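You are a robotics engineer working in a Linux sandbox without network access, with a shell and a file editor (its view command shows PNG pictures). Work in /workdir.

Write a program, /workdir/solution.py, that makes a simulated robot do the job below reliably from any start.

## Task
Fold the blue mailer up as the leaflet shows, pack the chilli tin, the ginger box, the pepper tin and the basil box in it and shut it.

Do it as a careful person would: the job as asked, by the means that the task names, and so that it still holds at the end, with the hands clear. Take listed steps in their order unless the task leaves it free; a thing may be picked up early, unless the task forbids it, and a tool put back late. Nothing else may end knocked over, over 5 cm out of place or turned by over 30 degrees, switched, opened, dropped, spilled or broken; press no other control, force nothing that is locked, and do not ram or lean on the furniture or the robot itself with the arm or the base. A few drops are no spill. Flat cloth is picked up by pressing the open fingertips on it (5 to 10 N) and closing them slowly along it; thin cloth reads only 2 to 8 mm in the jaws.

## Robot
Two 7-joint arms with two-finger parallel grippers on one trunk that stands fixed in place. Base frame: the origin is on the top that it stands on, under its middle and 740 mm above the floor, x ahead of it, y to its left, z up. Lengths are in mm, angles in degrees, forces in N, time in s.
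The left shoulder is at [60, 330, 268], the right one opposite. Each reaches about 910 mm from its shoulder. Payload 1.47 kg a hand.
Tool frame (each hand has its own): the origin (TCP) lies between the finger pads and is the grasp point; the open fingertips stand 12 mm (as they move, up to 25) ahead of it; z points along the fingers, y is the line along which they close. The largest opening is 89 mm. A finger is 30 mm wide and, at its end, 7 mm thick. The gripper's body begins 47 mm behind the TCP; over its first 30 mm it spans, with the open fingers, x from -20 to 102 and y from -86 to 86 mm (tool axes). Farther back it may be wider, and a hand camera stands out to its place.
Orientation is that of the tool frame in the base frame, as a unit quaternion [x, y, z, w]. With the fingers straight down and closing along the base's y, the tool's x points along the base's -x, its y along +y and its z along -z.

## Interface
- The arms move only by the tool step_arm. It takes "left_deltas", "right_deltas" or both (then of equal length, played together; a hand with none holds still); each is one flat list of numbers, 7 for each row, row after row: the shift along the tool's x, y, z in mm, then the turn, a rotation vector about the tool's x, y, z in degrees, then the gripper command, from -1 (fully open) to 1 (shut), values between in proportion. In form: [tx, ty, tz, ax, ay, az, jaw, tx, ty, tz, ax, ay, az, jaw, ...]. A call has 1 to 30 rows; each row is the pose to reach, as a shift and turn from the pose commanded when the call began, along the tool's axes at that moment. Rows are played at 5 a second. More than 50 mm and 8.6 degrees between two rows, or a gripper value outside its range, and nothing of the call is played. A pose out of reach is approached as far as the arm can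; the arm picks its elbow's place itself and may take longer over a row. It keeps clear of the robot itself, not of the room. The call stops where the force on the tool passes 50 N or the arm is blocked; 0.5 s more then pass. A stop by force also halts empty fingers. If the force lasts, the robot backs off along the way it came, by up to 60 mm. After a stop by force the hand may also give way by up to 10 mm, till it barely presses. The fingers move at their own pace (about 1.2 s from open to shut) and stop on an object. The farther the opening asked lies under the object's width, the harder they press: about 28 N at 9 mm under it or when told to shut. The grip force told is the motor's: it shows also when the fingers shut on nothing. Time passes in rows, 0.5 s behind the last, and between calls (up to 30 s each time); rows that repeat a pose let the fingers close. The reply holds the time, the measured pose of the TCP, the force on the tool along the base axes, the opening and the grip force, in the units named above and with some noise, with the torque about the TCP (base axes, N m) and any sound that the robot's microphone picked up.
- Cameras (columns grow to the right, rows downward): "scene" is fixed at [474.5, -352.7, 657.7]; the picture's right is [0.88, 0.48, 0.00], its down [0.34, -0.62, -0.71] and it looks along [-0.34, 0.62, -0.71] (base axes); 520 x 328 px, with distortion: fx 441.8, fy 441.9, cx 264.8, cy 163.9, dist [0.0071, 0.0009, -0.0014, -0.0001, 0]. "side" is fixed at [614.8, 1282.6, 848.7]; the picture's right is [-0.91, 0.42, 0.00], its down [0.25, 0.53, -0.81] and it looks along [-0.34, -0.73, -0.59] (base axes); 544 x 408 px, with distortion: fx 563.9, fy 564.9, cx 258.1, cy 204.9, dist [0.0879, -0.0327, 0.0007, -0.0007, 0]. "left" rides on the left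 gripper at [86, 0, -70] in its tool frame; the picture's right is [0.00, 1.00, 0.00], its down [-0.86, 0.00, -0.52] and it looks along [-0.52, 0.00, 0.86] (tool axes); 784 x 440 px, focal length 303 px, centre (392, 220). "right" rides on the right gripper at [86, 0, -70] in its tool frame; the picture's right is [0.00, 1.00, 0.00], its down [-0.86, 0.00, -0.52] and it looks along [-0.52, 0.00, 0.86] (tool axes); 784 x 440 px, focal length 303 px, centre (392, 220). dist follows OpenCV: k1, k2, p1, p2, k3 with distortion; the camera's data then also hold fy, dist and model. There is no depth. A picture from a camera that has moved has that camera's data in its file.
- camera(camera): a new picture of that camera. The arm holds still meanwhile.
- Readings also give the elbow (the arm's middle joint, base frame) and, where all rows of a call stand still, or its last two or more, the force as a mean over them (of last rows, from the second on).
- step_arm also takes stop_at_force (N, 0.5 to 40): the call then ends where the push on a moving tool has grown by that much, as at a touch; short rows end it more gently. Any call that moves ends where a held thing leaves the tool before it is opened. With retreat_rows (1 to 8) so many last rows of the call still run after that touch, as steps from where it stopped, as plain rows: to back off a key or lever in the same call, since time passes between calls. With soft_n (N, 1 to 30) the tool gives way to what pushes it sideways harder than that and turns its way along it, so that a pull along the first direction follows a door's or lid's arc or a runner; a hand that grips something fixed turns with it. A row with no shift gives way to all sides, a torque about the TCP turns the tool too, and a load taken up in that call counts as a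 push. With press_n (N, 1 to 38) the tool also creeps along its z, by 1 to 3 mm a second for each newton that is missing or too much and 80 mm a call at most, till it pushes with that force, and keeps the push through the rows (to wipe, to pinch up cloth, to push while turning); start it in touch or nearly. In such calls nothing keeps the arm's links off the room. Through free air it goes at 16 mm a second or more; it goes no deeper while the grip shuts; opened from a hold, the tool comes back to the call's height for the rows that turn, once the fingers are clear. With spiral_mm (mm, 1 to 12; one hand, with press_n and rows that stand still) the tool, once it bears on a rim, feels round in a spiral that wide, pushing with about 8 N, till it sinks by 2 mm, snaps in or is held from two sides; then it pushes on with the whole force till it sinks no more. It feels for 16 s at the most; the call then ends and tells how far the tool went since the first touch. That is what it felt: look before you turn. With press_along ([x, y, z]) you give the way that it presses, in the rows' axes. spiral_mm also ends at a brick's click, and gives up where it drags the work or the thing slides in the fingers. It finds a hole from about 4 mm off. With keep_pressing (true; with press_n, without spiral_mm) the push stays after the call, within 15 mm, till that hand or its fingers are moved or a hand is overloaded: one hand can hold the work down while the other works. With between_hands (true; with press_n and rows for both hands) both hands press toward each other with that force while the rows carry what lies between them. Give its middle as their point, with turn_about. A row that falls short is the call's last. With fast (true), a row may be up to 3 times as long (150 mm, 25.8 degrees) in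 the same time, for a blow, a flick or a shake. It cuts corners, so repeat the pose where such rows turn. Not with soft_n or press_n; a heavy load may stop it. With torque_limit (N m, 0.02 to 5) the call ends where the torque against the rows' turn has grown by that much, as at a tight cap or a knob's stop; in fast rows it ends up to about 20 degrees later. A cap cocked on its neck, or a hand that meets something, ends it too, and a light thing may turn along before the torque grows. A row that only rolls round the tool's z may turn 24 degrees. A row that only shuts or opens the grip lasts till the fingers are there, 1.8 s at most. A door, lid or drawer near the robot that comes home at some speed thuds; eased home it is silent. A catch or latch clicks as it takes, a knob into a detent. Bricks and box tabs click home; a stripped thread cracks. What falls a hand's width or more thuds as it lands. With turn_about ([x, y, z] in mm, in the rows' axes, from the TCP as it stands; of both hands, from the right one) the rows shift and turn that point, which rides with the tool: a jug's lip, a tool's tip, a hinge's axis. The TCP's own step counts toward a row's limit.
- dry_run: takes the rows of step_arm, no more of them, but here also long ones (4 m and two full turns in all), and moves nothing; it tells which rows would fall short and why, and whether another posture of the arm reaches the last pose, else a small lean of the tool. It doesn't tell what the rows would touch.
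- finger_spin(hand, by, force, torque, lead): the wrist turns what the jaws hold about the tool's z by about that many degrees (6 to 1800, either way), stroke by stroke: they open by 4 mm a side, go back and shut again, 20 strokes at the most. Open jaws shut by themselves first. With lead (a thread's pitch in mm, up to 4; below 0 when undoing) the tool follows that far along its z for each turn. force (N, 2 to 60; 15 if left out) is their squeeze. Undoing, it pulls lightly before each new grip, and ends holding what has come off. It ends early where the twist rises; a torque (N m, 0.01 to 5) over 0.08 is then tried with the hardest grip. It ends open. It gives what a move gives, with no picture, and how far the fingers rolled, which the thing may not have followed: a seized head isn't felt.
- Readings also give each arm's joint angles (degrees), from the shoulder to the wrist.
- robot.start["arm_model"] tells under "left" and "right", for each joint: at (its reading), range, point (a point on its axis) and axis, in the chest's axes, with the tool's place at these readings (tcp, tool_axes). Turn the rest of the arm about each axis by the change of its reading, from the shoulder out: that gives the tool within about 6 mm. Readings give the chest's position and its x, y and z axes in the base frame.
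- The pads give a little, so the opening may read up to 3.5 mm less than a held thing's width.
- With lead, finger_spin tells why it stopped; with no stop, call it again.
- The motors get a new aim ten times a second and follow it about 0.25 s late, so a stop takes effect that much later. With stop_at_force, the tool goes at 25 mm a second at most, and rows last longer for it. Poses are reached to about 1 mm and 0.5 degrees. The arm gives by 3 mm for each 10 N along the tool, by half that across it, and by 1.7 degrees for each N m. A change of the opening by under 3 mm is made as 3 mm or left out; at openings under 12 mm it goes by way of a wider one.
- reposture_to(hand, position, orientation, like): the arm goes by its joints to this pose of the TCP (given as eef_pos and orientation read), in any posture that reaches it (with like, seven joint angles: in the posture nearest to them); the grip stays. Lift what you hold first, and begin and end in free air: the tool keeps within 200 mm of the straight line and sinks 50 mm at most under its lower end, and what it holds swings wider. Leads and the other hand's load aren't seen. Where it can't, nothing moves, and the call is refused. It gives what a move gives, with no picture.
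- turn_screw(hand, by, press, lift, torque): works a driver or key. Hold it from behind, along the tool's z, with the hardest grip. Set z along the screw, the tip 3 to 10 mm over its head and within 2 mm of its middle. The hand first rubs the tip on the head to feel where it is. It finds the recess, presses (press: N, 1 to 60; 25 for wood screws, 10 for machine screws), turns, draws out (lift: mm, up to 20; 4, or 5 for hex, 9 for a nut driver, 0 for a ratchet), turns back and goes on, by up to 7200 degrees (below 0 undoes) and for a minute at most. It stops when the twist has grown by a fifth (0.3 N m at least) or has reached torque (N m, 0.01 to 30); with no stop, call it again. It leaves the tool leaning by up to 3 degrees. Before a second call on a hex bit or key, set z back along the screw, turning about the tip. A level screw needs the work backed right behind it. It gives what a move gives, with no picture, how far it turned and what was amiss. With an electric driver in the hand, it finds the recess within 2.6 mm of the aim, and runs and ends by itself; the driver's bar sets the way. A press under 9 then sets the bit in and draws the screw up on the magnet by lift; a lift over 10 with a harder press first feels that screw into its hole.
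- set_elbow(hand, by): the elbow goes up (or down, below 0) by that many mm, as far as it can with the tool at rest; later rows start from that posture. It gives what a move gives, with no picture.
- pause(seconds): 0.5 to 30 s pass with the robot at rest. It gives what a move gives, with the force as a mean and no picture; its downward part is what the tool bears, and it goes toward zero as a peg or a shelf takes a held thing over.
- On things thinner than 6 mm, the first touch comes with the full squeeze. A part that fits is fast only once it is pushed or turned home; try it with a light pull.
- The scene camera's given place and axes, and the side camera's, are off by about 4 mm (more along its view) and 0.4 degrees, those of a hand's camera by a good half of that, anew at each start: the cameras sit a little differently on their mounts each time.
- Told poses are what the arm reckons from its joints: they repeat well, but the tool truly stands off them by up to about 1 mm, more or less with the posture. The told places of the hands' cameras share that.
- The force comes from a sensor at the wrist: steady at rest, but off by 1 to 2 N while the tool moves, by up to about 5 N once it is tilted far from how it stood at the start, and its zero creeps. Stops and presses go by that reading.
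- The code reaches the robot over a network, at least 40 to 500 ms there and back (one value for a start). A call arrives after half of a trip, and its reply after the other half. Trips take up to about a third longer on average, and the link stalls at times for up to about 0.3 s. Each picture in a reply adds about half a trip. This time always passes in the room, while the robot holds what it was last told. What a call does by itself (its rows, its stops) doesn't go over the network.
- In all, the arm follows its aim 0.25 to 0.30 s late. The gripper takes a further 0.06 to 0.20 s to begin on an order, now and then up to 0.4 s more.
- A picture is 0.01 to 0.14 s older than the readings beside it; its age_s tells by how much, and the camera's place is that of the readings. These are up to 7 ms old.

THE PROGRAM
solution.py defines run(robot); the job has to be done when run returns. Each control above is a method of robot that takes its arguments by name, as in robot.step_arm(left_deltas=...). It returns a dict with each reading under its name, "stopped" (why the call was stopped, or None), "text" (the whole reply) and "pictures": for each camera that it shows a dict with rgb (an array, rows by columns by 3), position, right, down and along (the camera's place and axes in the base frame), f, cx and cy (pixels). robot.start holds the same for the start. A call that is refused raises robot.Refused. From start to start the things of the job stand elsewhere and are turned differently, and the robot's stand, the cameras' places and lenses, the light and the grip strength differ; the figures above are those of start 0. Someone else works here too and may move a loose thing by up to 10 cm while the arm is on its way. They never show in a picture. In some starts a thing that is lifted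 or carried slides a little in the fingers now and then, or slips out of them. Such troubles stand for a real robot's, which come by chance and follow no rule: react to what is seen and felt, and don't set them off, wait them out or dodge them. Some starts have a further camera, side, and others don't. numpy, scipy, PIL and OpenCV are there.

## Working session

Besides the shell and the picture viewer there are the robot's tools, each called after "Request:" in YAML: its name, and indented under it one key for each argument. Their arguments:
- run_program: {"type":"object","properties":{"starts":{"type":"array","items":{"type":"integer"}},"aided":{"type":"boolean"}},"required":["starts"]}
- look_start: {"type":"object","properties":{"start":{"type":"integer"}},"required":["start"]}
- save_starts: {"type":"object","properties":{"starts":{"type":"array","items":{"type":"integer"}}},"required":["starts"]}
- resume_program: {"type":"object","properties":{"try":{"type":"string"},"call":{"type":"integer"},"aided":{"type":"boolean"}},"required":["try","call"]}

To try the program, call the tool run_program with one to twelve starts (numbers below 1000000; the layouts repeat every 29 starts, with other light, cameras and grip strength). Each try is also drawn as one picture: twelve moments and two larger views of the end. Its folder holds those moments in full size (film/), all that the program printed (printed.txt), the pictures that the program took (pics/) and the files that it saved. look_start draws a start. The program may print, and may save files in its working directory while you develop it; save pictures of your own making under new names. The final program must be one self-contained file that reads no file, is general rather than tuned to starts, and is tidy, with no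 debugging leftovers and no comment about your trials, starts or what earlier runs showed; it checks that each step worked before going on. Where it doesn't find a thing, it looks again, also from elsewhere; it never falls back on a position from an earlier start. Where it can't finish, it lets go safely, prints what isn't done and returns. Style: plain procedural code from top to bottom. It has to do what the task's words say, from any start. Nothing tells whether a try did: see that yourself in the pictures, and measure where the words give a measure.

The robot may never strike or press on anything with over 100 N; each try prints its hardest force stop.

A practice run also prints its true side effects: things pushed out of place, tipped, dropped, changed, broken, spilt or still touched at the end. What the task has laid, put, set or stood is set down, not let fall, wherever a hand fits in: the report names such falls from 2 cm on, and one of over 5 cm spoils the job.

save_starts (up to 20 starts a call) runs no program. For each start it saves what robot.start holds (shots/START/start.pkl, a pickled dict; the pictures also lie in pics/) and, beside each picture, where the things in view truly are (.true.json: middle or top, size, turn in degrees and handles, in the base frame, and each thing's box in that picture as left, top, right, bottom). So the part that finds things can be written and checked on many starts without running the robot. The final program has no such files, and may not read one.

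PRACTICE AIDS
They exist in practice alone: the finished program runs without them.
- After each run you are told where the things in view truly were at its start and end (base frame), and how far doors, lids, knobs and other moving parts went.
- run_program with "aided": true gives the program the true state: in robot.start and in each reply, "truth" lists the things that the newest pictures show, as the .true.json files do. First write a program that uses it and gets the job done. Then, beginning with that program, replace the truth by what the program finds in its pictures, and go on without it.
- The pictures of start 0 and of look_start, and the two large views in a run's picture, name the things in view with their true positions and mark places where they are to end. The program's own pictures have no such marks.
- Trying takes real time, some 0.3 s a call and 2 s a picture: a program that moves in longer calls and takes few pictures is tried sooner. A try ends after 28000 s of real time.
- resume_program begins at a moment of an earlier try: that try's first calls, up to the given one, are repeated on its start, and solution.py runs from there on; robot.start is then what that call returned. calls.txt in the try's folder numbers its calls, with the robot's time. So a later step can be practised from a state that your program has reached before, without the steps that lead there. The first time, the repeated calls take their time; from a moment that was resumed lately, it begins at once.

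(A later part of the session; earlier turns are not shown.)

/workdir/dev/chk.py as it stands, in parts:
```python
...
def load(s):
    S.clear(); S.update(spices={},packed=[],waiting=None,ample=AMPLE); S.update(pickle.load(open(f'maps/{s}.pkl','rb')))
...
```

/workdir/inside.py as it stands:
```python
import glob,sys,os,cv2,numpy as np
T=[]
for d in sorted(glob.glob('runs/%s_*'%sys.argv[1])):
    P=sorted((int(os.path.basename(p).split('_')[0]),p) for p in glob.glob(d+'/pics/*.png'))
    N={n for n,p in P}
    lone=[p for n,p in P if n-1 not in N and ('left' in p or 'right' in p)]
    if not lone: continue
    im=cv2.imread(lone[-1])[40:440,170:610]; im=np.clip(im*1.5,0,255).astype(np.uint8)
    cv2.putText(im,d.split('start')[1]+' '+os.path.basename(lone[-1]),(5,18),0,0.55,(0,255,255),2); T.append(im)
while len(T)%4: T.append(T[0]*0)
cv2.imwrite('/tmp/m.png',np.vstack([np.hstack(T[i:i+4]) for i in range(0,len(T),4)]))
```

Request:
run_program:
  starts: [495027,191957,474510,296749,744513,620674,327971,582427,52817,860733]

```text
start 495027: the program ran to its end; ended at 971 s after 648 calls; force stops 0; side effects: none; picture: runs/086_start495027/film.png
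truly, at the start (base frame, mm): blue mailer middle [256.0, 196.0, 2.0], turned 84.0 degrees; chilli tin middle [348.0, 570.0, 15.0], turned 79.0 degrees; blue mailer inside top [252.0, 197.0, 3.0], turned 84.0 degrees; ginger box middle [269.0, 586.0, 15.0], turned 79.0 degrees; pepper tin middle [191.0, 602.0, 15.0], turned 79.0 degrees; basil box middle [113.0, 618.0, 15.0], turned 79.0 degrees; blue mailer left front ear middle [335.0, 60.0, 2.0], turned to -0.0 degrees (shut 90.0, open 0.0); blue mailer left outer wall middle [243.0, 62.0, 2.0], turned to 0.0 degrees (shut 90.0, open 0.0); blue mailer left wall top middle [239.0, 27.0, 2.0], turned to 0.0 degrees (shut 90.0, open 0.0); green napkin middle [203.0, 836.0, 18.0], its own corners [[233.0, 820.0, 1.0], [243.0, 941.0, 10.0], [107.0, 831.0, 51.0], [133.0, 759.0, 1.0]], 30% lying open; blue mailer front wall middle [349.0, 187.0, 2.0], turned to 0.0 degrees (shut 90.0, open 0.0); blue mailer left inner wall middle [236.0, -7.0, 2.0], turned to 0.0 degrees (shut 90.0, open 0.0); blue checked towel middle [-76.0, 843.0, 16.0], its own corners [[58.0, 832.0, 1.0], [13.0, 906.0, 5.0], [-216.0, 831.0, 3.0], [-114.0, 706.0, 1.0]], 30% lying open; white parts tray middle [230.0, 594.0, 6.0], turned 79.0 degrees; blue mailer left back ear middle [152.0, 79.0, 2.0], turned to 0.0 degrees (shut 90.0, open 0.0); blue mailer right front ear middle [360.0, 314.0, 2.0], turned to -0.0 degrees (shut 90.0, open 0.0)
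truly, at the end (base frame, mm): blue mailer left wall top middle [346.0, 128.0, 65.0], turned to 80.1 degrees (shut 90.0, open 0.0); blue mailer right wall top middle [331.0, -72.0, 64.0], turned to 91.7 degrees (shut 90.0, open 0.0); blue mailer lid middle [339.0, 28.0, 62.0], turned to 91.3 degrees (shut 90.0, open 0.0); blue mailer left lid wing middle [346.0, 120.0, 39.0], turned to 89.1 degrees (shut 90.0, open 0.0); blue mailer left inner wall middle [345.0, 124.0, 35.0], turned to 99.2 degrees (shut 90.0, open 0.0); blue mailer left outer wall middle [346.0, 131.0, 33.0], turned to 89.6 degrees (shut 90.0, open 0.0); blue mailer right lid wing middle [332.0, -65.0, 39.0], turned to 88.0 degrees (shut 90.0, open 0.0); blue mailer right outer wall middle [331.0, -75.0, 33.0], turned to 89.6 degrees (shut 90.0, open 0.0); blue mailer right inner wall middle [331.0, -69.0, 33.0], turned to 88.6 degrees (shut 90.0, open 0.0); blue mailer back wall middle [399.0, 23.0, 33.0], turned to 90.9 degrees (shut 90.0, open 0.0); blue mailer tuck flap middle [280.0, 32.0, 32.0], turned to 88.3 degrees (shut 90.0, open 0.0); blue mailer front wall middle [277.0, 32.0, 33.0], turned to 89.4 degrees (shut 90.0, open 0.0)
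truly, parts that move: blue mailer left front ear turns from 90 (shut) to 0 (open) degrees: -0 at the start, -12.5 to 149.5 on the way, 89.6 at the end; blue mailer left outer wall turns from 90 (shut) to 0 (open) degrees: 0 at the start, -0.6 to 90.4 on the way, 89.6 at the end; blue mailer left wall top turns from 90 (shut) to 0 (open) degrees: 0 at the start, 0 to 80.1 on the way, 80.1 at the end; blue mailer front wall turns from 90 (shut) to 0 (open) degrees: 0 at the start, 0 to 140.9 on the way, 89.4 at the end; blue mailer left inner wall turns from 90 (shut) to 0 (open) degrees: 0 at the start, 0 to 109 on the way, 99.2 at the end; blue mailer left back ear turns from 90 (shut) to 0 (open) degrees: 0 at the start, -0.9 to 142.9 on the way, 89.6 at the end; blue mailer right front ear turns from 90 (shut) to 0 (open) degrees: -0 at the start, -12.5 to 150.8 on the way, 89.6 at the end; blue mailer right outer wall turns from 90 (shut) to 0 (open) degrees: 0 at the start, -0.1 to 90.5 on the way, 89.6 at the end

start 191957: the program ran to its end; ended at 1083 s after 772 calls; force stops 0; side effects: none; picture: runs/086_start191957/film.png
truly, at the start (base frame, mm): blue mailer middle [177.0, 145.0, 2.0], turned 53.0 degrees; chilli tin middle [53.0, 531.0, 15.0], turned -97.0 degrees; blue mailer inside top [174.0, 147.0, 3.0], turned 53.0 degrees; ginger box middle [133.0, 521.0, 15.0], turned -97.0 degrees; pepper tin middle [212.0, 511.0, 15.0], turned -97.0 degrees; basil box middle [292.0, 501.0, 15.0], turned -97.0 degrees; green napkin middle [153.0, 786.0, 18.0], its own corners [[183.0, 770.0, 1.0], [193.0, 891.0, 10.0], [57.0, 781.0, 51.0], [83.0, 709.0, 1.0]], 30% lying open; blue mailer front wall middle [251.0, 89.0, 2.0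], turned to 0.0 degrees (shut 90.0, open 0.0); blue mailer right front ear middle [327.0, 191.0, 2.0], turned to -0.0 degrees (shut 90.0, open 0.0); blue checked towel middle [-126.0, 793.0, 16.0], its own corners [[8.0, 782.0, 1.0], [-37.0, 856.0, 5.0], [-266.0, 781.0, 3.0], [-164.0, 656.0, 1.0]], 30% lying open; blue mailer left front ear middle [173.0, -12.0, 2.0], turned to -0.0 degrees (shut 90.0, open 0.0); blue mailer right outer wall middle [258.0, 253.0, 2.0], turned to 0.0 degrees (shut 90.0, open 0.0); blue mailer right wall top middle [280.0, 280.0, 2.0], turned to 0.0 degrees (shut 90.0, open 0.0); white parts tray middle [172.0, 516.0, 6.0], turned -97.0 degrees; blue mailer right inner wall middle [300.0, 308.0, 2.0], turned to 0.0 degrees (shut 90.0, open 0.0); blue mailer left outer wall middle [95.0, 37.0, 2.0], turned to 0.0 degrees (shut 90.0, open 0.0)
truly, at the end (base frame, mm): blue mailer left wall top middle [337.0, 70.0, 65.0], turned to 82.3 degrees (shut 90.0, open 0.0); blue mailer left lid wing middle [329.0, 69.0, 39.0], turned to 89.1 degrees (shut 90.0, open 0.0); blue mailer left inner wall middle [333.0, 70.0, 34.0], turned to 97.0 degrees (shut 90.0, open 0.0); blue mailer left outer wall middle [340.0, 69.0, 33.0], turned to 89.6 degrees (shut 90.0, open 0.0); blue mailer lid middle [237.0, 75.0, 62.0], turned to 91.3 degrees (shut 90.0, open 0.0); blue mailer front wall middle [240.0, 138.0, 33.0], turned to 89.3 degrees (shut 90.0, open 0.0); blue mailer tuck flap middle [240.0, 134.0, 32.0], turned to 88.2 degrees (shut 90.0, open 0.0); blue mailer back wall middle [233.0, 15.0, 33.0], turned to 90.9 degrees (shut 90.0, open 0.0); blue mailer right wall top middle [137.0, 82.0, 65.0], turned to 85.5 degrees (shut 90.0, open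 0.0); blue mailer right inner wall middle [140.0, 82.0, 34.0], turned to 93.9 degrees (shut 90.0, open 0.0); blue mailer right outer wall middle [133.0, 82.0, 33.0], turned to 89.6 degrees (shut 90.0, open 0.0)
truly, parts that move: blue mailer front wall turns from 90 (shut) to 0 (open) degrees: 0 at the start, 0 to 140.5 on the way, 89.3 at the end; blue mailer right front ear turns from 90 (shut) to 0 (open) degrees: -0 at the start, -11.7 to 150.3 on the way, 89.5 at the end; blue mailer left front ear turns from 90 (shut) to 0 (open) degrees: -0 at the start, -11.7 to 151.4 on the way, 89.5 at the end; blue mailer right outer wall turns from 90 (shut) to 0 (open) degrees: 0 at the start, -0.1 to 90.1 on the way, 89.6 at the end; blue mailer right wall top turns from 90 (shut) to 0 (open) degrees: 0 at the start, -0.2 to 85.7 on the way, 85.5 at the end; blue mailer right inner wall turns from 90 (shut) to 0 (open) degrees: 0 at the start, 0 to 111.2 on the way, 93.9 at the end; blue mailer left outer wall turns from 90 (shut) to 0 (open) degrees: 0 at the start, -0.7 to 90.4 on the way, 89.6 at the end; blue mailer right back ear turns from 90 (shut) to 0 (open) degrees: 0 at the start, -4.1 to 144.5 on the way, 89.5 at the end

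start 474510: the program ran to its end; ended at 881 s after 654 calls; force stops 0; side effects: none; picture: runs/086_start474510/film.png
truly, at the start (base frame, mm): blue mailer middle [278.0, 186.0, 2.0], turned 77.0 degrees; chilli tin middle [64.0, 636.0, 15.0], turned -102.0 degrees; blue mailer inside top [274.0, 187.0, 3.0], turned 77.0 degrees; ginger box middle [142.0, 620.0, 15.0], turned -102.0 degrees; pepper tin middle [220.0, 604.0, 15.0], turned -102.0 degrees; basil box middle [299.0, 587.0, 15.0], turned -102.0 degrees; blue mailer left front ear middle [337.0, 41.0, 2.0], turned to -0.0 degrees (shut 90.0, open 0.0); green napkin middle [203.0, 836.0, 18.0], its own corners [[233.0, 820.0, 1.0], [243.0, 941.0, 10.0], [107.0, 831.0, 51.0], [133.0, 759.0, 1.0]], 30% lying open; blue mailer front wall middle [368.0, 165.0, 2.0], turned to 0.0 degrees (shut 90.0, open 0.0); blue checked towel middle [-77.0, 843.0, 16.0], its own corners [[58.0, 832.0, 1.0], [13.0, 906.0, 5.0], [-216.0, 831.0, 3.0], [-114.0, 706.0, 1.0]], 30% lying open; white parts tray middle [181.0, 612.0, 6.0], turned -102.0 degrees; blue mailer left outer wall middle [246.0, 55.0, 2.0], turned to 0.0 degrees (shut 90.0, open 0.0); blue mailer left wall top middle [238.0, 21.0, 2.0], turned to 0.0 degrees (shut 90.0, open 0.0); blue mailer left inner wall middle [230.0, -12.0, 2.0], turned to 0.0 degrees (shut 90.0, open 0.0); blue mailer left back ear middle [159.0, 83.0, 2.0], turned to 0.0 degrees (shut 90.0, open 0.0); blue mailer right front ear middle [397.0, 289.0, 2.0], turned to -0.0 degrees (shut 90.0, open 0.0)
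truly, at the end (base frame, mm): blue mailer left wall top middle [338.0, 117.0, 65.0], turned to 78.6 degrees (shut 90.0, open 0.0); blue mailer right wall top middle [331.0, -83.0, 64.0], turned to 94.0 degrees (shut 90.0, open 0.0); blue mailer left lid wing middle [338.0, 109.0, 39.0], turned to 89.1 degrees (shut 90.0, open 0.0); blue mailer lid middle [335.0, 17.0, 62.0], turned to 91.3 degrees (shut 90.0, open 0.0); blue mailer right lid wing middle [331.0, -76.0, 39.0], turned to 88.0 degrees (shut 90.0, open 0.0); blue mailer left inner wall middle [338.0, 113.0, 35.0], turned to 100.6 degrees (shut 90.0, open 0.0); blue mailer left outer wall middle [338.0, 120.0, 33.0], turned to 89.7 degrees (shut 90.0, open 0.0); blue mailer right outer wall middle [331.0, -87.0, 33.0], turned to 89.6 degrees (shut 90.0, open 0.0); blue mailer right inner wall middle [331.0, -80.0, 33.0], turned to 86.3 degrees (shut 90.0, open 0.0); blue mailer back wall middle [395.0, 15.0, 33.0], turned to 90.9 degrees (shut 90.0, open 0.0); blue mailer tuck flap middle [276.0, 19.0, 32.0], turned to 88.2 degrees (shut 90.0, open 0.0); blue mailer front wall middle [273.0, 19.0, 33.0], turned to 89.4 degrees (shut 90.0, open 0.0)
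truly, parts that move: blue mailer left front ear turns from 90 (shut) to 0 (open) degrees: -0 at the start, -14.1 to 152.6 on the way, 89.6 at the end; blue mailer front wall turns from 90 (shut) to 0 (open) degrees: 0 at the start, 0 to 141.6 on the way, 89.4 at the end; blue mailer left outer wall turns from 90 (shut) to 0 (open) degrees: 0 at the start, -0.4 to 90.5 on the way, 89.7 at the end; blue mailer left wall top turns from 90 (shut) to 0 (open) degrees: 0 at the start, 0 to 80.5 on the way, 78.6 at the end; blue mailer left inner wall turns from 90 (shut) to 0 (open) degrees: 0 at the start, 0 to 125.9 on the way, 100.6 at the end; blue mailer left back ear turns from 90 (shut) to 0 (open) degrees: 0 at the start, -1 to 141.9 on the way, 89.6 at the end; blue mailer right front ear turns from 90 (shut) to 0 (open) degrees: -0 at the start, -14.1 to 151.4 on the way, 89.6 at the end; blue mailer right outer wall turns from 90 (shut) to 0 (open) degrees: 0 at the start, 0 to 90.4 on the way, 89.6 at the end

start 296749: the program ran to its end; ended at 1207 s after 781 calls; force stops 0; side effects: none; picture: runs/086_start296749/film.png
truly, at the start (base frame, mm): blue mailer middle [168.0, 130.0, 2.0], turned 110.0 degrees; chilli tin middle [40.0, 517.0, 15.0], turned -100.0 degrees; blue mailer inside top [164.0, 129.0, 3.0], turned 110.0 degrees; ginger box middle [119.0, 503.0, 15.0], turned -100.0 degrees; pepper tin middle [197.0, 489.0, 15.0], turned -100.0 degrees; basil box middle [276.0, 475.0, 15.0], turned -100.0 degrees; blue mailer left front ear middle [297.0, 41.0, 2.0], turned to -0.0 degrees (shut 90.0, open 0.0); green napkin middle [153.0, 786.0, 18.0], its own corners [[183.0, 770.0, 1.0], [193.0, 891.0, 10.0],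 [57.0, 781.0, 51.0], [83.0, 709.0, 1.0]], 30% lying open; blue mailer front wall middle [255.0, 161.0, 2.0], turned to 0.0 degrees (shut 90.0, open 0.0); blue mailer left inner wall middle [237.0, -62.0, 2.0], turned to 0.0 degrees (shut 90.0, open 0.0); blue mailer left wall top middle [225.0, -30.0, 2.0], turned to 0.0 degrees (shut 90.0, open 0.0); blue mailer left outer wall middle [213.0, 3.0, 2.0], turned to 0.0 degrees (shut 90.0, open 0.0); blue checked towel middle [-126.0, 793.0, 16.0], its own corners [[8.0, 782.0, 1.0], [-37.0, 856.0, 5.0], [-266.0, 781.0, 3.0], [-164.0, 656.0, 1.0]], 30% lying open; white parts tray middle [158.0, 496.0, 6.0], turned -100.0 degrees; blue mailer left back ear middle [124.0, -21.0, 2.0], turned to 0.0 degrees (shut 90.0, open 0.0); blue mailer right front ear middle [211.0, 281.0, 2.0], turned to -0.0 degrees (shut 90.0, open 0.0)
truly, at the end (base frame, mm): blue mailer left wall top middle [336.0, 58.0, 65.0], turned to 84.2 degrees (shut 90.0, open 0.0); blue mailer left lid wing middle [329.0, 58.0, 39.0], turned to 89.1 degrees (shut 90.0, open 0.0); blue mailer left outer wall middle [340.0, 57.0, 33.0], turned to 89.6 degrees (shut 90.0, open 0.0); blue mailer left inner wall middle [333.0, 58.0, 34.0], turned to 95.1 degrees (shut 90.0, open 0.0); blue mailer lid middle [236.0, 63.0, 62.0], turned to 91.2 degrees (shut 90.0, open 0.0); blue mailer front wall middle [240.0, 125.0, 33.0], turned to 89.3 degrees (shut 90.0, open 0.0); blue mailer tuck flap middle [240.0, 122.0, 32.0], turned to 88.4 degrees (shut 90.0, open 0.0); blue mailer back wall middle [233.0, 2.0, 33.0], turned to 91.0 degrees (shut 90.0, open 0.0); blue mailer right wall top middle [136.0, 69.0, 65.0], turned to 80.9 degrees (shut 90.0, open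 0.0); blue mailer right inner wall middle [140.0, 69.0, 35.0], turned to 98.4 degrees (shut 90.0, open 0.0); blue mailer right outer wall middle [133.0, 69.0, 33.0], turned to 89.6 degrees (shut 90.0, open 0.0)
truly, parts that move: blue mailer left front ear turns from 90 (shut) to 0 (open) degrees: -0 at the start, -14.8 to 150.7 on the way, 89.5 at the end; blue mailer front wall turns from 90 (shut) to 0 (open) degrees: 0 at the start, 0 to 142 on the way, 89.3 at the end; blue mailer left inner wall turns from 90 (shut) to 0 (open) degrees: 0 at the start, 0 to 111.3 on the way, 95.1 at the end; blue mailer left wall top turns from 90 (shut) to 0 (open) degrees: 0 at the start, -0.3 to 84.8 on the way, 84.2 at the end; blue mailer left outer wall turns from 90 (shut) to 0 (open) degrees: 0 at the start, -0.8 to 90.4 on the way, 89.6 at the end; blue mailer left back ear turns from 90 (shut) to 0 (open) degrees: 0 at the start, -4.2 to 143.3 on the way, 89.5 at the end; blue mailer right front ear turns from 90 (shut) to 0 (open) degrees: -0 at the start, -14.8 to 150.5 on the way, 89.6 at the end; blue mailer right outer wall turns from 90 (shut) to 0 (open) degrees: 0 at the start, -0.7 to 90.4 on the way, 89.6 at the end

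start 744513: the program ran to its end; ended at 1378 s after 746 calls; force stops 1, the hardest at 50 N; side effects: none; picture: runs/086_start744513/film.png
truly, at the start (base frame, mm): blue mailer middle [159.0, 117.0, 2.0], turned 64.0 degrees; chilli tin middle [278.0, 532.0, 15.0], turned 84.0 degrees; blue mailer inside top [155.0, 119.0, 3.0], turned 64.0 degrees; ginger box middle [198.0, 540.0, 15.0], turned 84.0 degrees; pepper tin middle [118.0, 548.0, 15.0], turned 84.0 degrees; basil box middle [39.0, 557.0, 15.0], turned 84.0 degrees; green napkin middle [153.0, 786.0, 18.0], its own corners [[183.0, 770.0, 1.0], [193.0, 891.0, 10.0], [57.0, 781.0, 51.0], [83.0, 709.0, 1.0]], 30% lying open; blue mailer front wall middle [243.0, 77.0, 2.0], turned to 0.0 degrees (shut 90.0, open 0.0); blue checked towel middle [-127.0, 793.0, 16.0], its own corners [[8.0, 782.0, 1.0], [-37.0, 856.0, 5.0], [-266.0, 781.0, 3.0], [-164.0, 656.0, 1.0]], 30% lying open; blue mailer right front ear middle [297.0, 192.0, 2.0], turned to -0.0 degrees (shut 90.0, open 0.0); white parts tray middle [158.0, 544.0, 6.0], turned 84.0 degrees; blue mailer left front ear middle [187.0, -37.0, 2.0], turned to -0.0 degrees (shut 90.0, open 0.0); blue mailer right outer wall middle [217.0, 239.0, 2.0], turned to 0.0 degrees (shut 90.0, open 0.0); blue mailer right wall top middle [232.0, 270.0, 2.0], turned to 0.0 degrees (shut 90.0, open 0.0); blue mailer right inner wall middle [247.0, 301.0, 2.0], turned to 0.0 degrees (shut 90.0, open 0.0); blue mailer left outer wall middle [101.0, -5.0, 2.0], turned to 0.0 degrees (shut 90.0, open 0.0)
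truly, at the end (base frame, mm): blue mailer left wall top middle [342.0, 56.0, 65.0], turned to 80.8 degrees (shut 90.0, open 0.0); blue mailer left lid wing middle [334.0, 57.0, 39.0], turned to 89.1 degrees (shut 90.0, open 0.0); blue mailer left inner wall middle [338.0, 57.0, 35.0], turned to 98.4 degrees (shut 90.0, open 0.0); blue mailer left outer wall middle [345.0, 56.0, 33.0], turned to 89.6 degrees (shut 90.0, open 0.0); blue mailer lid middle [242.0, 66.0, 62.0], turned to 91.3 degrees (shut 90.0, open 0.0); blue mailer front wall middle [248.0, 128.0, 33.0], turned to 89.4 degrees (shut 90.0, open 0.0); blue mailer tuck flap middle [248.0, 125.0, 32.0], turned to 88.3 degrees (shut 90.0, open 0.0); blue mailer back wall middle [236.0, 6.0, 33.0], turned to 90.9 degrees (shut 90.0, open 0.0); blue mailer right wall top middle [143.0, 76.0, 65.0], turned to 85.9 degrees (shut 90.0, open 0.0); blue mailer right inner wall middle [146.0, 76.0, 34.0], turned to 93.4 degrees (shut 90.0, open 0.0); blue mailer right outer wall middle [139.0, 77.0, 33.0], turned to 89.6 degrees (shut 90.0, open 0.0)
truly, parts that move: blue mailer front wall turns from 90 (shut) to 0 (open) degrees: 0 at the start, 0 to 141.5 on the way, 89.4 at the end; blue mailer right front ear turns from 90 (shut) to 0 (open) degrees: -0 at the start, -13.9 to 150.8 on the way, 89.5 at the end; blue mailer left front ear turns from 90 (shut) to 0 (open) degrees: -0 at the start, -13.9 to 150.4 on the way, 89.6 at the end; blue mailer right outer wall turns from 90 (shut) to 0 (open) degrees: 0 at the start, -0.8 to 90.4 on the way, 89.6 at the end; blue mailer right wall top turns from 90 (shut) to 0 (open) degrees: 0 at the start, -0.3 to 86.2 on the way, 85.9 at the end; blue mailer right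 inner wall turns from 90 (shut) to 0 (open) degrees: 0 at the start, 0 to 111.9 on the way, 93.4 at the end; blue mailer left outer wall turns from 90 (shut) to 0 (open) degrees: 0 at the start, 0 to 90.4 on the way, 89.6 at the end; blue mailer right back ear turns from 90 (shut) to 0 (open) degrees: 0 at the start, -4.4 to 143.3 on the way, 89.5 at the end
raise front: stopped in row 5 (right hand): the force on the tool passed its limit at 50 N (the readings are from after the stop); the commanded pose is now the measured one

start 620674: the program ran to its end; ended at 1016 s after 660 calls; force stops 0; side effects: none; picture: runs/086_start620674/film.png
truly, at the start (base frame, mm): blue mailer middle [286.0, 195.0, 2.0], turned 115.0 degrees; chilli tin middle [30.0, 615.0, 15.0], turned -89.0 degrees; blue mailer inside top [282.0, 194.0, 3.0], turned 115.0 degrees; ginger box middle [110.0, 616.0, 15.0], turned -89.0 degrees; pepper tin middle [190.0, 618.0, 15.0], turned -89.0 degrees; basil box middle [270.0, 620.0, 15.0], turned -89.0 degrees; blue mailer left inner wall middle [373.0, 11.0, 2.0], turned to 0.0 degrees (shut 90.0, open 0.0); blue mailer left wall top middle [359.0, 42.0, 2.0], turned to 0.0 degrees (shut 90.0, open 0.0); blue mailer left front ear middle [423.0, 120.0, 2.0], turned to -0.0 degrees (shut 90.0, open 0.0); blue mailer left outer wall middle [344.0, 73.0, 2.0], turned to 0.0 degrees (shut 90.0, open 0.0); blue mailer left back ear middle [258.0, 41.0, 2.0], turned to 0.0 degrees (shut 90.0, open 0.0); blue mailer front wall middle [370.0, 235.0, 2.0], turned to 0.0 degrees (shut 90.0, open 0.0); green napkin middle [203.0, 836.0, 18.0], its own corners [[233.0, 820.0, 1.0], [243.0, 941.0, 10.0], [107.0,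 831.0, 51.0], [133.0, 759.0, 1.0]], 30% lying open; white parts tray middle [150.0, 617.0, 6.0], turned -89.0 degrees; blue checked towel middle [-76.0, 843.0, 16.0], its own corners [[58.0, 832.0, 1.0], [13.0, 906.0, 5.0], [-216.0, 831.0, 3.0], [-114.0, 706.0, 1.0]], 30% lying open; blue mailer left lid wing middle [168.0, 11.0, 2.0], turned to 0.0 degrees (shut 90.0, open 0.0)
truly, at the end (base frame, mm): blue mailer left wall top middle [336.0, 120.0, 65.0], turned to 83.1 degrees (shut 90.0, open 0.0); blue mailer right wall top middle [322.0, -79.0, 64.0], turned to 94.1 degrees (shut 90.0, open 0.0); blue mailer lid middle [330.0, 20.0, 62.0], turned to 91.4 degrees (shut 90.0, open 0.0); blue mailer left lid wing middle [336.0, 113.0, 39.0], turned to 89.1 degrees (shut 90.0, open 0.0); blue mailer left inner wall middle [336.0, 117.0, 34.0], turned to 96.2 degrees (shut 90.0, open 0.0); blue mailer right lid wing middle [323.0, -72.0, 39.0], turned to 88.0 degrees (shut 90.0, open 0.0); blue mailer left outer wall middle [337.0, 124.0, 33.0], turned to 89.6 degrees (shut 90.0, open 0.0); blue mailer right outer wall middle [322.0, -83.0, 33.0], turned to 89.6 degrees (shut 90.0, open 0.0); blue mailer right inner wall middle [322.0, -76.0, 33.0], turned to 86.2 degrees (shut 90.0, open 0.0); blue mailer back wall middle [390.0, 16.0, 33.0], turned to 90.8 degrees (shut 90.0, open 0.0); blue mailer tuck flap middle [271.0, 25.0, 32.0], turned to 88.2 degrees (shut 90.0, open 0.0); blue mailer front wall middle [268.0, 25.0, 33.0], turned to 89.4 degrees (shut 90.0, open 0.0)
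truly, parts that move: blue mailer left inner wall turns from 90 (shut) to 0 (open) degrees: 0 at the start, 0 to 125.6 on the way, 96.2 at the end; blue mailer left wall top turns from 90 (shut) to 0 (open) degrees: 0 at the start, 0 to 83.9 on the way, 83.1 at the end; blue mailer left front ear turns from 90 (shut) to 0 (open) degrees: -0 at the start, -17.4 to 150.4 on the way, 89.5 at the end; blue mailer left outer wall turns from 90 (shut) to 0 (open) degrees: 0 at the start, 0 to 90.5 on the way, 89.6 at the end; blue mailer left back ear turns from 90 (shut) to 0 (open) degrees: 0 at the start, -1 to 143.2 on the way, 89.5 at the end; blue mailer front wall turns from 90 (shut) to 0 (open) degrees: 0 at the start, 0 to 142.8 on the way, 89.4 at the end; blue mailer left lid wing turns from 90 (shut) to 0 (open) degrees: 0 at the start, -2.8 to 145.5 on the way, 89.1 at the end; blue mailer back wall turns from 90 (shut) to 0 (open) degrees: -0 at the start, -0 to 92.2 on the way, 90.8 at the end

start 327971: the program ran to its end; ended at 1093 s after 821 calls; force stops 0; side effects: none; picture: runs/086_start327971/film.png
truly, at the start (base frame, mm): blue mailer middle [260.0, 200.0, 2.0], turned 110.0 degrees; chilli tin middle [296.0, 573.0, 15.0], turned 102.0 degrees; blue mailer inside top [256.0, 199.0, 3.0], turned 110.0 degrees; ginger box middle [218.0, 557.0, 15.0], turned 102.0 degrees; pepper tin middle [140.0, 540.0, 15.0], turned 102.0 degrees; basil box middle [62.0, 523.0, 15.0], turned 102.0 degrees; blue mailer left front ear middle [389.0, 112.0, 2.0], turned to -0.0 degrees (shut 90.0, open 0.0); blue mailer left inner wall middle [330.0, 9.0, 2.0], turned to 0.0 degrees (shut 90.0, open 0.0); blue mailer left wall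 top middle [318.0, 41.0, 2.0], turned to 0.0 degrees (shut 90.0, open 0.0); blue mailer left outer wall middle [306.0, 73.0, 2.0], turned to 0.0 degrees (shut 90.0, open 0.0); blue mailer front wall middle [347.0, 232.0, 2.0], turned to 0.0 degrees (shut 90.0, open 0.0); green napkin middle [153.0, 886.0, 18.0], its own corners [[183.0, 870.0, 1.0], [193.0, 991.0, 10.0], [57.0, 881.0, 51.0], [83.0, 809.0, 1.0]], 30% lying open; blue mailer left back ear middle [217.0, 49.0, 2.0], turned to 0.0 degrees (shut 90.0, open 0.0); white parts tray middle [179.0, 548.0, 6.0], turned 102.0 degrees; blue checked towel middle [-127.0, 893.0, 16.0], its own corners [[8.0, 882.0, 1.0], [-37.0, 956.0, 5.0], [-266.0, 881.0, 3.0], [-164.0, 756.0, 1.0]], 30% lying open; blue mailer back wall middle [172.0, 168.0, 2.0], turned to -0.0 degrees (shut 90.0, open 0.0)
truly, at the end (base frame, mm): blue mailer left wall top middle [333.0, 72.0, 65.0], turned to 81.2 degrees (shut 90.0, open 0.0); blue mailer right wall top middle [133.0, 82.0, 65.0], turned to 85.4 degrees (shut 90.0, open 0.0); blue mailer left lid wing middle [326.0, 71.0, 39.0], turned to 89.1 degrees (shut 90.0, open 0.0); blue mailer right lid wing middle [141.0, 81.0, 39.0], turned to 89.1 degrees (shut 90.0, open 0.0); blue mailer left inner wall middle [330.0, 72.0, 35.0], turned to 98.1 degrees (shut 90.0, open 0.0); blue mailer left outer wall middle [337.0, 71.0, 33.0], turned to 89.6 degrees (shut 90.0, open 0.0); blue mailer right outer wall middle [130.0, 83.0, 33.0], turned to 89.6 degrees (shut 90.0, open 0.0); blue mailer right inner wall middle [137.0, 82.0, 34.0], turned to 93.9 degrees (shut 90.0, open 0.0); blue mailer lid middle [233.0, 76.0, 62.0], turned to 91.3 degrees (shut 90.0, open 0.0); blue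 mailer front wall middle [237.0, 139.0, 33.0], turned to 89.4 degrees (shut 90.0, open 0.0); blue mailer back wall middle [230.0, 16.0, 33.0], turned to 90.9 degrees (shut 90.0, open 0.0); blue mailer tuck flap middle [237.0, 136.0, 32.0], turned to 88.2 degrees (shut 90.0, open 0.0); mailer leaflet middle [-251.0, 146.0, 133.0], turned 82.0 degrees
truly, parts that move: blue mailer left front ear turns from 90 (shut) to 0 (open) degrees: -0 at the start, -14.6 to 150.8 on the way, 89.6 at the end; blue mailer left inner wall turns from 90 (shut) to 0 (open) degrees: 0 at the start, 0 to 108.2 on the way, 98.1 at the end; blue mailer left wall top turns from 90 (shut) to 0 (open) degrees: 0 at the start, 0 to 81.2 on the way, 81.2 at the end; blue mailer left outer wall turns from 90 (shut) to 0 (open) degrees: 0 at the start, -0.6 to 90.4 on the way, 89.6 at the end; blue mailer front wall turns from 90 (shut) to 0 (open) degrees: 0 at the start, 0 to 141.9 on the way, 89.4 at the end; blue mailer left back ear turns from 90 (shut) to 0 (open) degrees: 0 at the start, -1 to 141.9 on the way, 89.5 at the end; blue mailer back wall turns from 90 (shut) to 0 (open) degrees: -0 at the start, -0 to 137 on the way, 90.9 at the end; blue mailer right front ear turns from 90 (shut) to 0 (open) degrees: -0 at the start, -14.6 to 151 on the way, 89.5 at the end
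raise back: the mailer has moved

start 582427: the program ran to its end; ended at 1076 s after 800 calls; force stops 0; side effects: none; picture: runs/086_start582427/film.png
truly, at the start (base frame, mm): blue mailer middle [153.0, -122.0, 2.0], turned 12.0 degrees; chilli tin middle [482.0, 87.0, 15.0], turned 28.0 degrees; blue mailer inside top [152.0, -118.0, 3.0], turned 12.0 degrees; ginger box middle [445.0, 157.0, 15.0], turned 28.0 degrees; pepper tin middle [407.0, 228.0, 15.0], turned 28.0 degrees; basil box middle [369.0, 298.0, 15.0], turned 28.0 degrees; white parts tray middle [426.0, 193.0, 6.0], turned 28.0 degrees; blue mailer right inner wall middle [352.0, -80.0, 2.0], turned to 0.0 degrees (shut 90.0, open 0.0); blue mailer right wall top middle [319.0, -87.0, 2.0], turned to 0.0 degrees (shut 90.0, open 0.0); green napkin middle [593.0, 377.0, 18.0], its own corners [[603.0, 344.0, 1.0], [696.0, 423.0, 10.0], [522.0, 441.0, 51.0], [489.0, 373.0, 1.0]], 30% lying open; blue mailer right front ear middle [296.0, -186.0, 2.0], turned to -0.0 degrees (shut 90.0, open 0.0); blue mailer right outer wall middle [285.0, -94.0, 2.0], turned to 0.0 degrees (shut 90.0, open 0.0); blue mailer right back ear middle [258.0, -6.0, 2.0], turned to 0.0 degrees (shut 90.0, open 0.0); blue checked towel middle [400.0, 580.0, 16.0], its own corners [[488.0, 477.0, 1.0], [509.0, 560.0, 5.0], [294.0, 670.0, 3.0], [277.0, 510.0, 1.0]], 30% lying open; blue mailer right lid wing middle [227.0, 83.0, 2.0], turned to 0.0 degrees (shut 90.0, open 0.0); blue mailer front wall middle [172.0, -213.0, 2.0], turned to 0.0 degrees (shut 90.0, open 0.0)
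truly, at the end (base frame, mm): blue mailer right wall top middle [366.0, -46.0, 65.0], turned to 81.2 degrees (shut 90.0, open 0.0); blue mailer right lid wing middle [358.0, -46.0, 39.0], turned to 89.1 degrees (shut 90.0, open 0.0); blue mailer lid middle [266.0, -54.0, 62.0], turned to 91.3 degrees (shut 90.0, open 0.0); blue mailer right inner wall middle [362.0, -47.0, 35.0], turned to 98.1 degrees (shut 90.0, open 0.0); blue mailer right outer wall middle [369.0, -46.0, 33.0], turned to 89.6 degrees (shut 90.0, open 0.0); blue mailer front wall middle [271.0, -117.0, 33.0], turned to 89.4 degrees (shut 90.0, open 0.0); blue mailer tuck flap middle [271.0, -114.0, 32.0], turned to 88.3 degrees (shut 90.0, open 0.0); white parts tray middle [426.0, 193.0, 6.0], turned 28.0 degrees; blue mailer back wall middle [260.0, 6.0, 33.0], turned to 90.9 degrees (shut 90.0, open 0.0); blue mailer left wall top middle [166.0, -64.0, 65.0], turned to 79.2 degrees (shut 90.0, open 0.0); blue mailer left inner wall middle [170.0, -64.0, 35.0], turned to 100.0 degrees (shut 90.0, open 0.0); blue mailer left outer wall middle [163.0, -64.0, 33.0], turned to 89.7 degrees (shut 90.0, open 0.0); green napkin middle [593.0, 377.0, 18.0], its own corners [[603.0, 344.0, 1.0], [696.0, 423.0, 10.0], [522.0, 441.0, 51.0], [489.0, 373.0, 1.0]], 30% lying open
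truly, parts that move: blue mailer right inner wall turns from 90 (shut) to 0 (open) degrees: 0 at the start, 0 to 107.2 on the way, 98.1 at the end; blue mailer right wall top turns from 90 (shut) to 0 (open) degrees: 0 at the start, 0 to 81.2 on the way, 81.2 at the end; blue mailer right front ear turns from 90 (shut) to 0 (open) degrees: -0 at the start, -14.8 to 151.7 on the way, 89.5 at the end; blue mailer right outer wall turns from 90 (shut) to 0 (open) degrees: 0 at the start, -0.8 to 90.4 on the way, 89.6 at the end; blue mailer right back ear turns from 90 (shut) to 0 (open) degrees: 0 at the start, -1 to 142.7 on the way, 89.5 at the end; blue mailer right lid wing turns from 90 (shut) to 0 (open) degrees: 0 at the start, 0 to 148 on the way, 89.1 at the end; blue mailer front wall turns from 90 (shut) to 0 (open) degrees: 0 at the start, 0 to 142 on the way, 89.4 at the end; blue mailer back wall turns from 90 (shut) to 0 (open) degrees: -0 at the start, -0 to 91.2 on the way, 90.9 at the end

start 52817: the program ran to its end; ended at 896 s after 629 calls; force stops 0; side effects: none; picture: runs/086_start52817/film.png
truly, at the start (base frame, mm): blue mailer middle [214.0, 189.0, 2.0], turned 81.0 degrees; chilli tin middle [326.0, 564.0, 15.0], turned 79.0 degrees; blue mailer inside top [210.0, 190.0, 3.0], turned 81.0 degrees; ginger box middle [248.0, 580.0, 15.0], turned 79.0 degrees; pepper tin middle [169.0, 595.0, 15.0], turned 79.0 degrees; basil box middle [91.0, 611.0, 15.0], turned 79.0 degrees; blue mailer left front ear middle [283.0, 49.0, 2.0], turned to -0.0 degrees (shut 90.0, open 0.0); blue mailer front wall middle [305.0, 174.0, 2.0], turned to 0.0 degrees (shut 90.0, open 0.0); green napkin middle [203.0, 836.0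, 18.0], its own corners [[233.0, 820.0, 1.0], [243.0, 941.0, 10.0], [107.0, 831.0, 51.0], [133.0, 759.0, 1.0]], 30% lying open; blue checked towel middle [-77.0, 843.0, 16.0], its own corners [[58.0, 832.0, 1.0], [13.0, 906.0, 5.0], [-216.0, 831.0, 3.0], [-114.0, 706.0, 1.0]], 30% lying open; blue mailer left outer wall middle [192.0, 56.0, 2.0], turned to 0.0 degrees (shut 90.0, open 0.0); blue mailer left wall top middle [186.0, 22.0, 2.0], turned to 0.0 degrees (shut 90.0, open 0.0); blue mailer left inner wall middle [180.0, -12.0, 2.0], turned to 0.0 degrees (shut 90.0, open 0.0); white parts tray middle [208.0, 588.0, 6.0], turned 79.0 degrees; blue mailer right front ear middle [325.0, 300.0, 2.0], turned to -0.0 degrees (shut 90.0, open 0.0); blue mailer left back ear middle [103.0, 79.0, 2.0], turned to 0.0 degrees (shut 90.0, open 0.0)
truly, at the end (base frame, mm): blue mailer left wall top middle [331.0, 138.0, 65.0], turned to 80.7 degrees (shut 90.0, open 0.0); blue mailer right wall top middle [339.0, -63.0, 64.0], turned to 94.1 degrees (shut 90.0, open 0.0); blue mailer lid middle [335.0, 37.0, 62.0], turned to 91.3 degrees (shut 90.0, open 0.0); blue mailer left lid wing middle [331.0, 130.0, 39.0], turned to 89.1 degrees (shut 90.0, open 0.0); blue mailer right lid wing middle [339.0, -55.0, 39.0], turned to 88.0 degrees (shut 90.0, open 0.0); blue mailer left inner wall middle [331.0, 134.0, 35.0], turned to 98.6 degrees (shut 90.0, open 0.0); blue mailer left outer wall middle [330.0, 141.0, 33.0], turned to 89.6 degrees (shut 90.0, open 0.0); blue mailer right outer wall middle [339.0, -66.0, 33.0], turned to 89.6 degrees (shut 90.0, open 0.0); blue mailer right inner wall middle [339.0, -59.0, 33.0], turned to 86.3 degrees (shut 90.0, open 0.0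); blue mailer back wall middle [396.0, 40.0, 33.0], turned to 90.9 degrees (shut 90.0, open 0.0); blue mailer tuck flap middle [276.0, 35.0, 32.0], turned to 88.3 degrees (shut 90.0, open 0.0); blue mailer front wall middle [273.0, 35.0, 33.0], turned to 89.4 degrees (shut 90.0, open 0.0)
truly, parts that move: blue mailer left front ear turns from 90 (shut) to 0 (open) degrees: -0 at the start, -13.2 to 149.8 on the way, 89.6 at the end; blue mailer front wall turns from 90 (shut) to 0 (open) degrees: 0 at the start, 0 to 141.2 on the way, 89.4 at the end; blue mailer left outer wall turns from 90 (shut) to 0 (open) degrees: 0 at the start, 0 to 90.4 on the way, 89.6 at the end; blue mailer left wall top turns from 90 (shut) to 0 (open) degrees: 0 at the start, 0 to 80.7 on the way, 80.7 at the end; blue mailer left inner wall turns from 90 (shut) to 0 (open) degrees: 0 at the start, 0 to 109.8 on the way, 98.6 at the end; blue mailer right front ear turns from 90 (shut) to 0 (open) degrees: -0 at the start, -13.2 to 151.7 on the way, 89.5 at the end; blue mailer left back ear turns from 90 (shut) to 0 (open) degrees: 0 at the start, -0.9 to 142 on the way, 89.6 at the end; blue mailer right outer wall turns from 90 (shut) to 0 (open) degrees: 0 at the start, 0 to 90.5 on the way, 89.6 at the end

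start 860733: the program ran to its end; ended at 994 s after 642 calls; force stops 0; side effects: none; picture: runs/086_start860733/film.png
truly, at the start (base frame, mm): blue mailer middle [245.0, 150.0, 2.0], turned 90.0 degrees; chilli tin middle [90.0, 545.0, 15.0], turned -74.0 degrees; blue mailer inside top [241.0, 150.0, 3.0], turned 90.0 degrees; ginger box middle [167.0, 568.0, 15.0], turned -74.0 degrees; pepper tin middle [244.0, 590.0, 15.0], turned -74.0 degrees; basil box middle [320.0, 612.0, 15.0], turned -74.0 degrees; blue mailer left front ear middle [337.0, 23.0, 2.0], turned to -0.0 degrees (shut 90.0, open 0.0); blue mailer front wall middle [338.0, 150.0, 2.0], turned to 0.0 degrees (shut 90.0, open 0.0); blue mailer left outer wall middle [245.0, 15.0, 2.0], turned to 0.0 degrees (shut 90.0, open 0.0); blue mailer left wall top middle [245.0, -19.0, 2.0], turned to 0.0 degrees (shut 90.0, open 0.0); blue mailer left inner wall middle [245.0, -54.0, 2.0], turned to 0.0 degrees (shut 90.0, open 0.0); green napkin middle [203.0, 836.0, 18.0], its own corners [[233.0, 820.0, 1.0], [243.0, 941.0, 10.0], [107.0, 831.0, 51.0], [133.0, 759.0, 1.0]], 30% lying open; blue checked towel middle [-76.0, 843.0, 16.0], its own corners [[58.0, 832.0, 1.0], [13.0, 906.0, 5.0], [-216.0, 831.0, 3.0], [-114.0, 706.0, 1.0]], 30% lying open; blue mailer right front ear middle [337.0, 278.0, 2.0], turned to -0.0 degrees (shut 90.0, open 0.0); white parts tray middle [205.0, 579.0, 6.0], turned -74.0 degrees; blue mailer left back ear middle [153.0, 23.0, 2.0], turned to 0.0 degrees (shut 90.0, open 0.0)
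truly, at the end (base frame, mm): blue mailer left wall top middle [320.0, 132.0, 65.0], turned to 81.0 degrees (shut 90.0, open 0.0); blue mailer right wall top middle [324.0, -69.0, 64.0], turned to 92.2 degrees (shut 90.0, open 0.0); blue mailer lid middle [323.0, 31.0, 62.0], turned to 91.4 degrees (shut 90.0, open 0.0); blue mailer left lid wing middle [321.0, 124.0, 39.0], turned to 89.1 degrees (shut 90.0, open 0.0); blue mailer right lid wing middle [324.0, -61.0, 39.0], turned to 88.1 degrees (shut 90.0, open 0.0); blue mailer left inner wall middle [320.0, 128.0, 35.0], turned to 98.3 degrees (shut 90.0, open 0.0); blue mailer right outer wall middle [324.0, -72.0, 33.0], turned to 89.6 degrees (shut 90.0, open 0.0); blue mailer left outer wall middle [320.0, 135.0, 33.0], turned to 89.6 degrees (shut 90.0, open 0.0); blue mailer right inner wall middle [324.0, -65.0, 33.0], turned to 88.0 degrees (shut 90.0, open 0.0); blue mailer back wall middle [383.0, 32.0, 33.0], turned to 90.8 degrees (shut 90.0, open 0.0); blue mailer tuck flap middle [263.0, 30.0, 32.0], turned to 88.2 degrees (shut 90.0, open 0.0); blue mailer front wall middle [260.0, 30.0, 33.0], turned to 89.5 degrees (shut 90.0, open 0.0)
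truly, parts that move: blue mailer left front ear turns from 90 (shut) to 0 (open) degrees: -0 at the start, -13.4 to 150.4 on the way, 89.6 at the end; blue mailer front wall turns from 90 (shut) to 0 (open) degrees: 0 at the start, 0 to 141.3 on the way, 89.5 at the end; blue mailer left outer wall turns from 90 (shut) to 0 (open) degrees: 0 at the start, -0.6 to 90.4 on the way, 89.6 at the end; blue mailer left wall top turns from 90 (shut) to 0 (open) degrees: 0 at the start, 0 to 81 on the way, 81 at the end; blue mailer left inner wall turns from 90 (shut) to 0 (open) degrees: 0 at the start, 0 to 108.3 on the way, 98.3 at the end; blue mailer right front ear turns from 90 (shut) to 0 (open) degrees: -0 at the start, -13.4 to 151.1 on the way, 89.6 at the end; blue mailer left back ear turns from 90 (shut) to 0 (open) degrees: 0 at the start, -1 to 142.6 on the way, 89.5 at the end; blue mailer right outer wall turns from 90 (shut) to 0 (open) degrees: 0 at the start, 0 to 90.4 on the way, 89.6 at the end
```

```bash
cd /workdir && python inside.py 086
```

```text
(no output)
```

View /tmp/m.png

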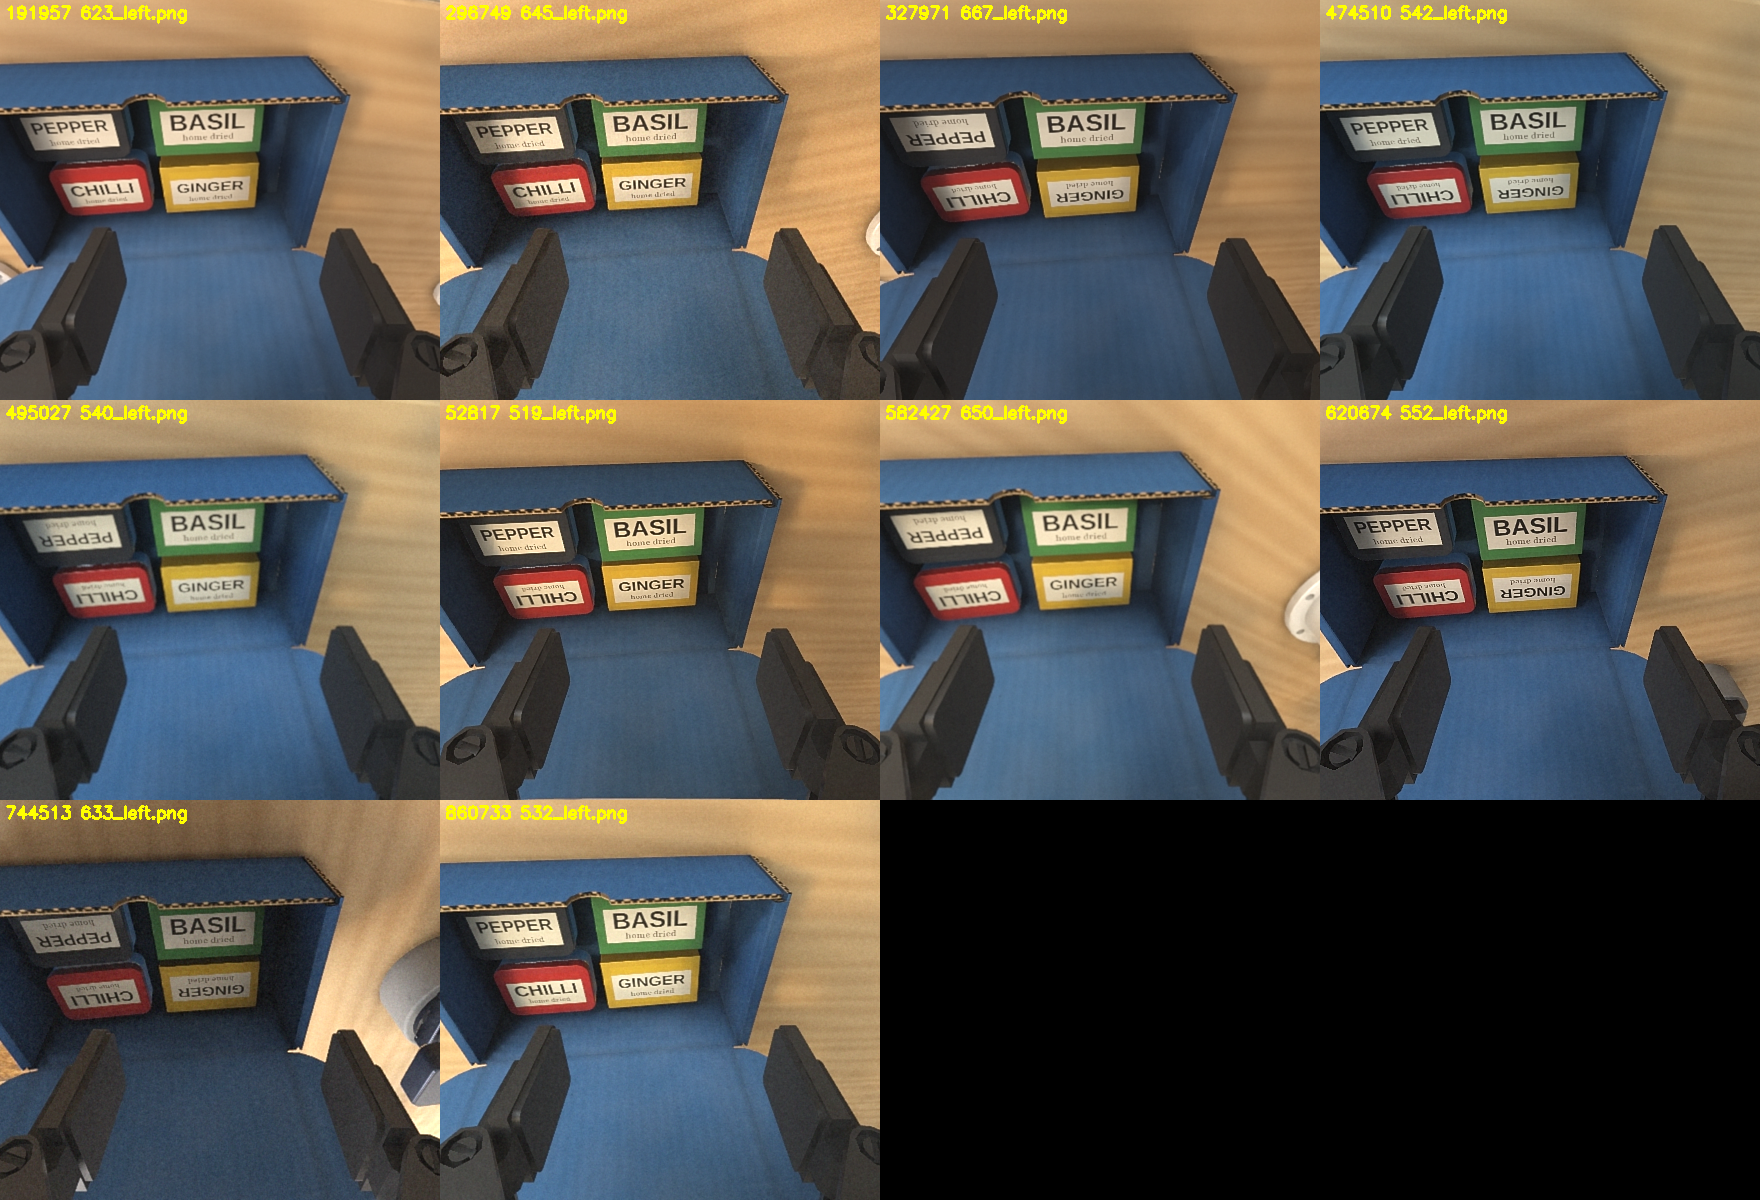

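```bash
cd /workdir && cmp solution.py runs/086_start860733/solution.py && cmp solution.py runs/084_start603026/solution.py && echo same; python - <<'E'
import glob,json,cv2,numpy as np
for f in sorted(glob.glob('shots/10/**/*.true.json',recursive=True)):
    t=json.load(open(f)); t=t.get('things',t) if isinstance(t,dict) else t
    print(f,[(a['centre'],a['yaw']) for a in t if 'leaflet' in a['name']])
T=[cv2.resize(cv2.imread(sorted(glob.glob(d+'/film/*.png'))[-1]),(400,250)) for d in sorted(glob.glob('runs/086_*'))]
T+= [cv2.resize(cv2.imread(sorted(glob.glob('runs/086_start327971/film/*.png'))[0]),(400,250)),T[0]*0]
cv2.imwrite('/tmp/ends.png',np.vstack([np.hstack(T[i:i+4]) for i in (0,4,8)]))
E
```

```text
same
shots/10/pics/000_left.true.json []
shots/10/pics/000_right.true.json []
shots/10/pics/000_scene.true.json []
shots/10/pics/000_side.true.json []
```

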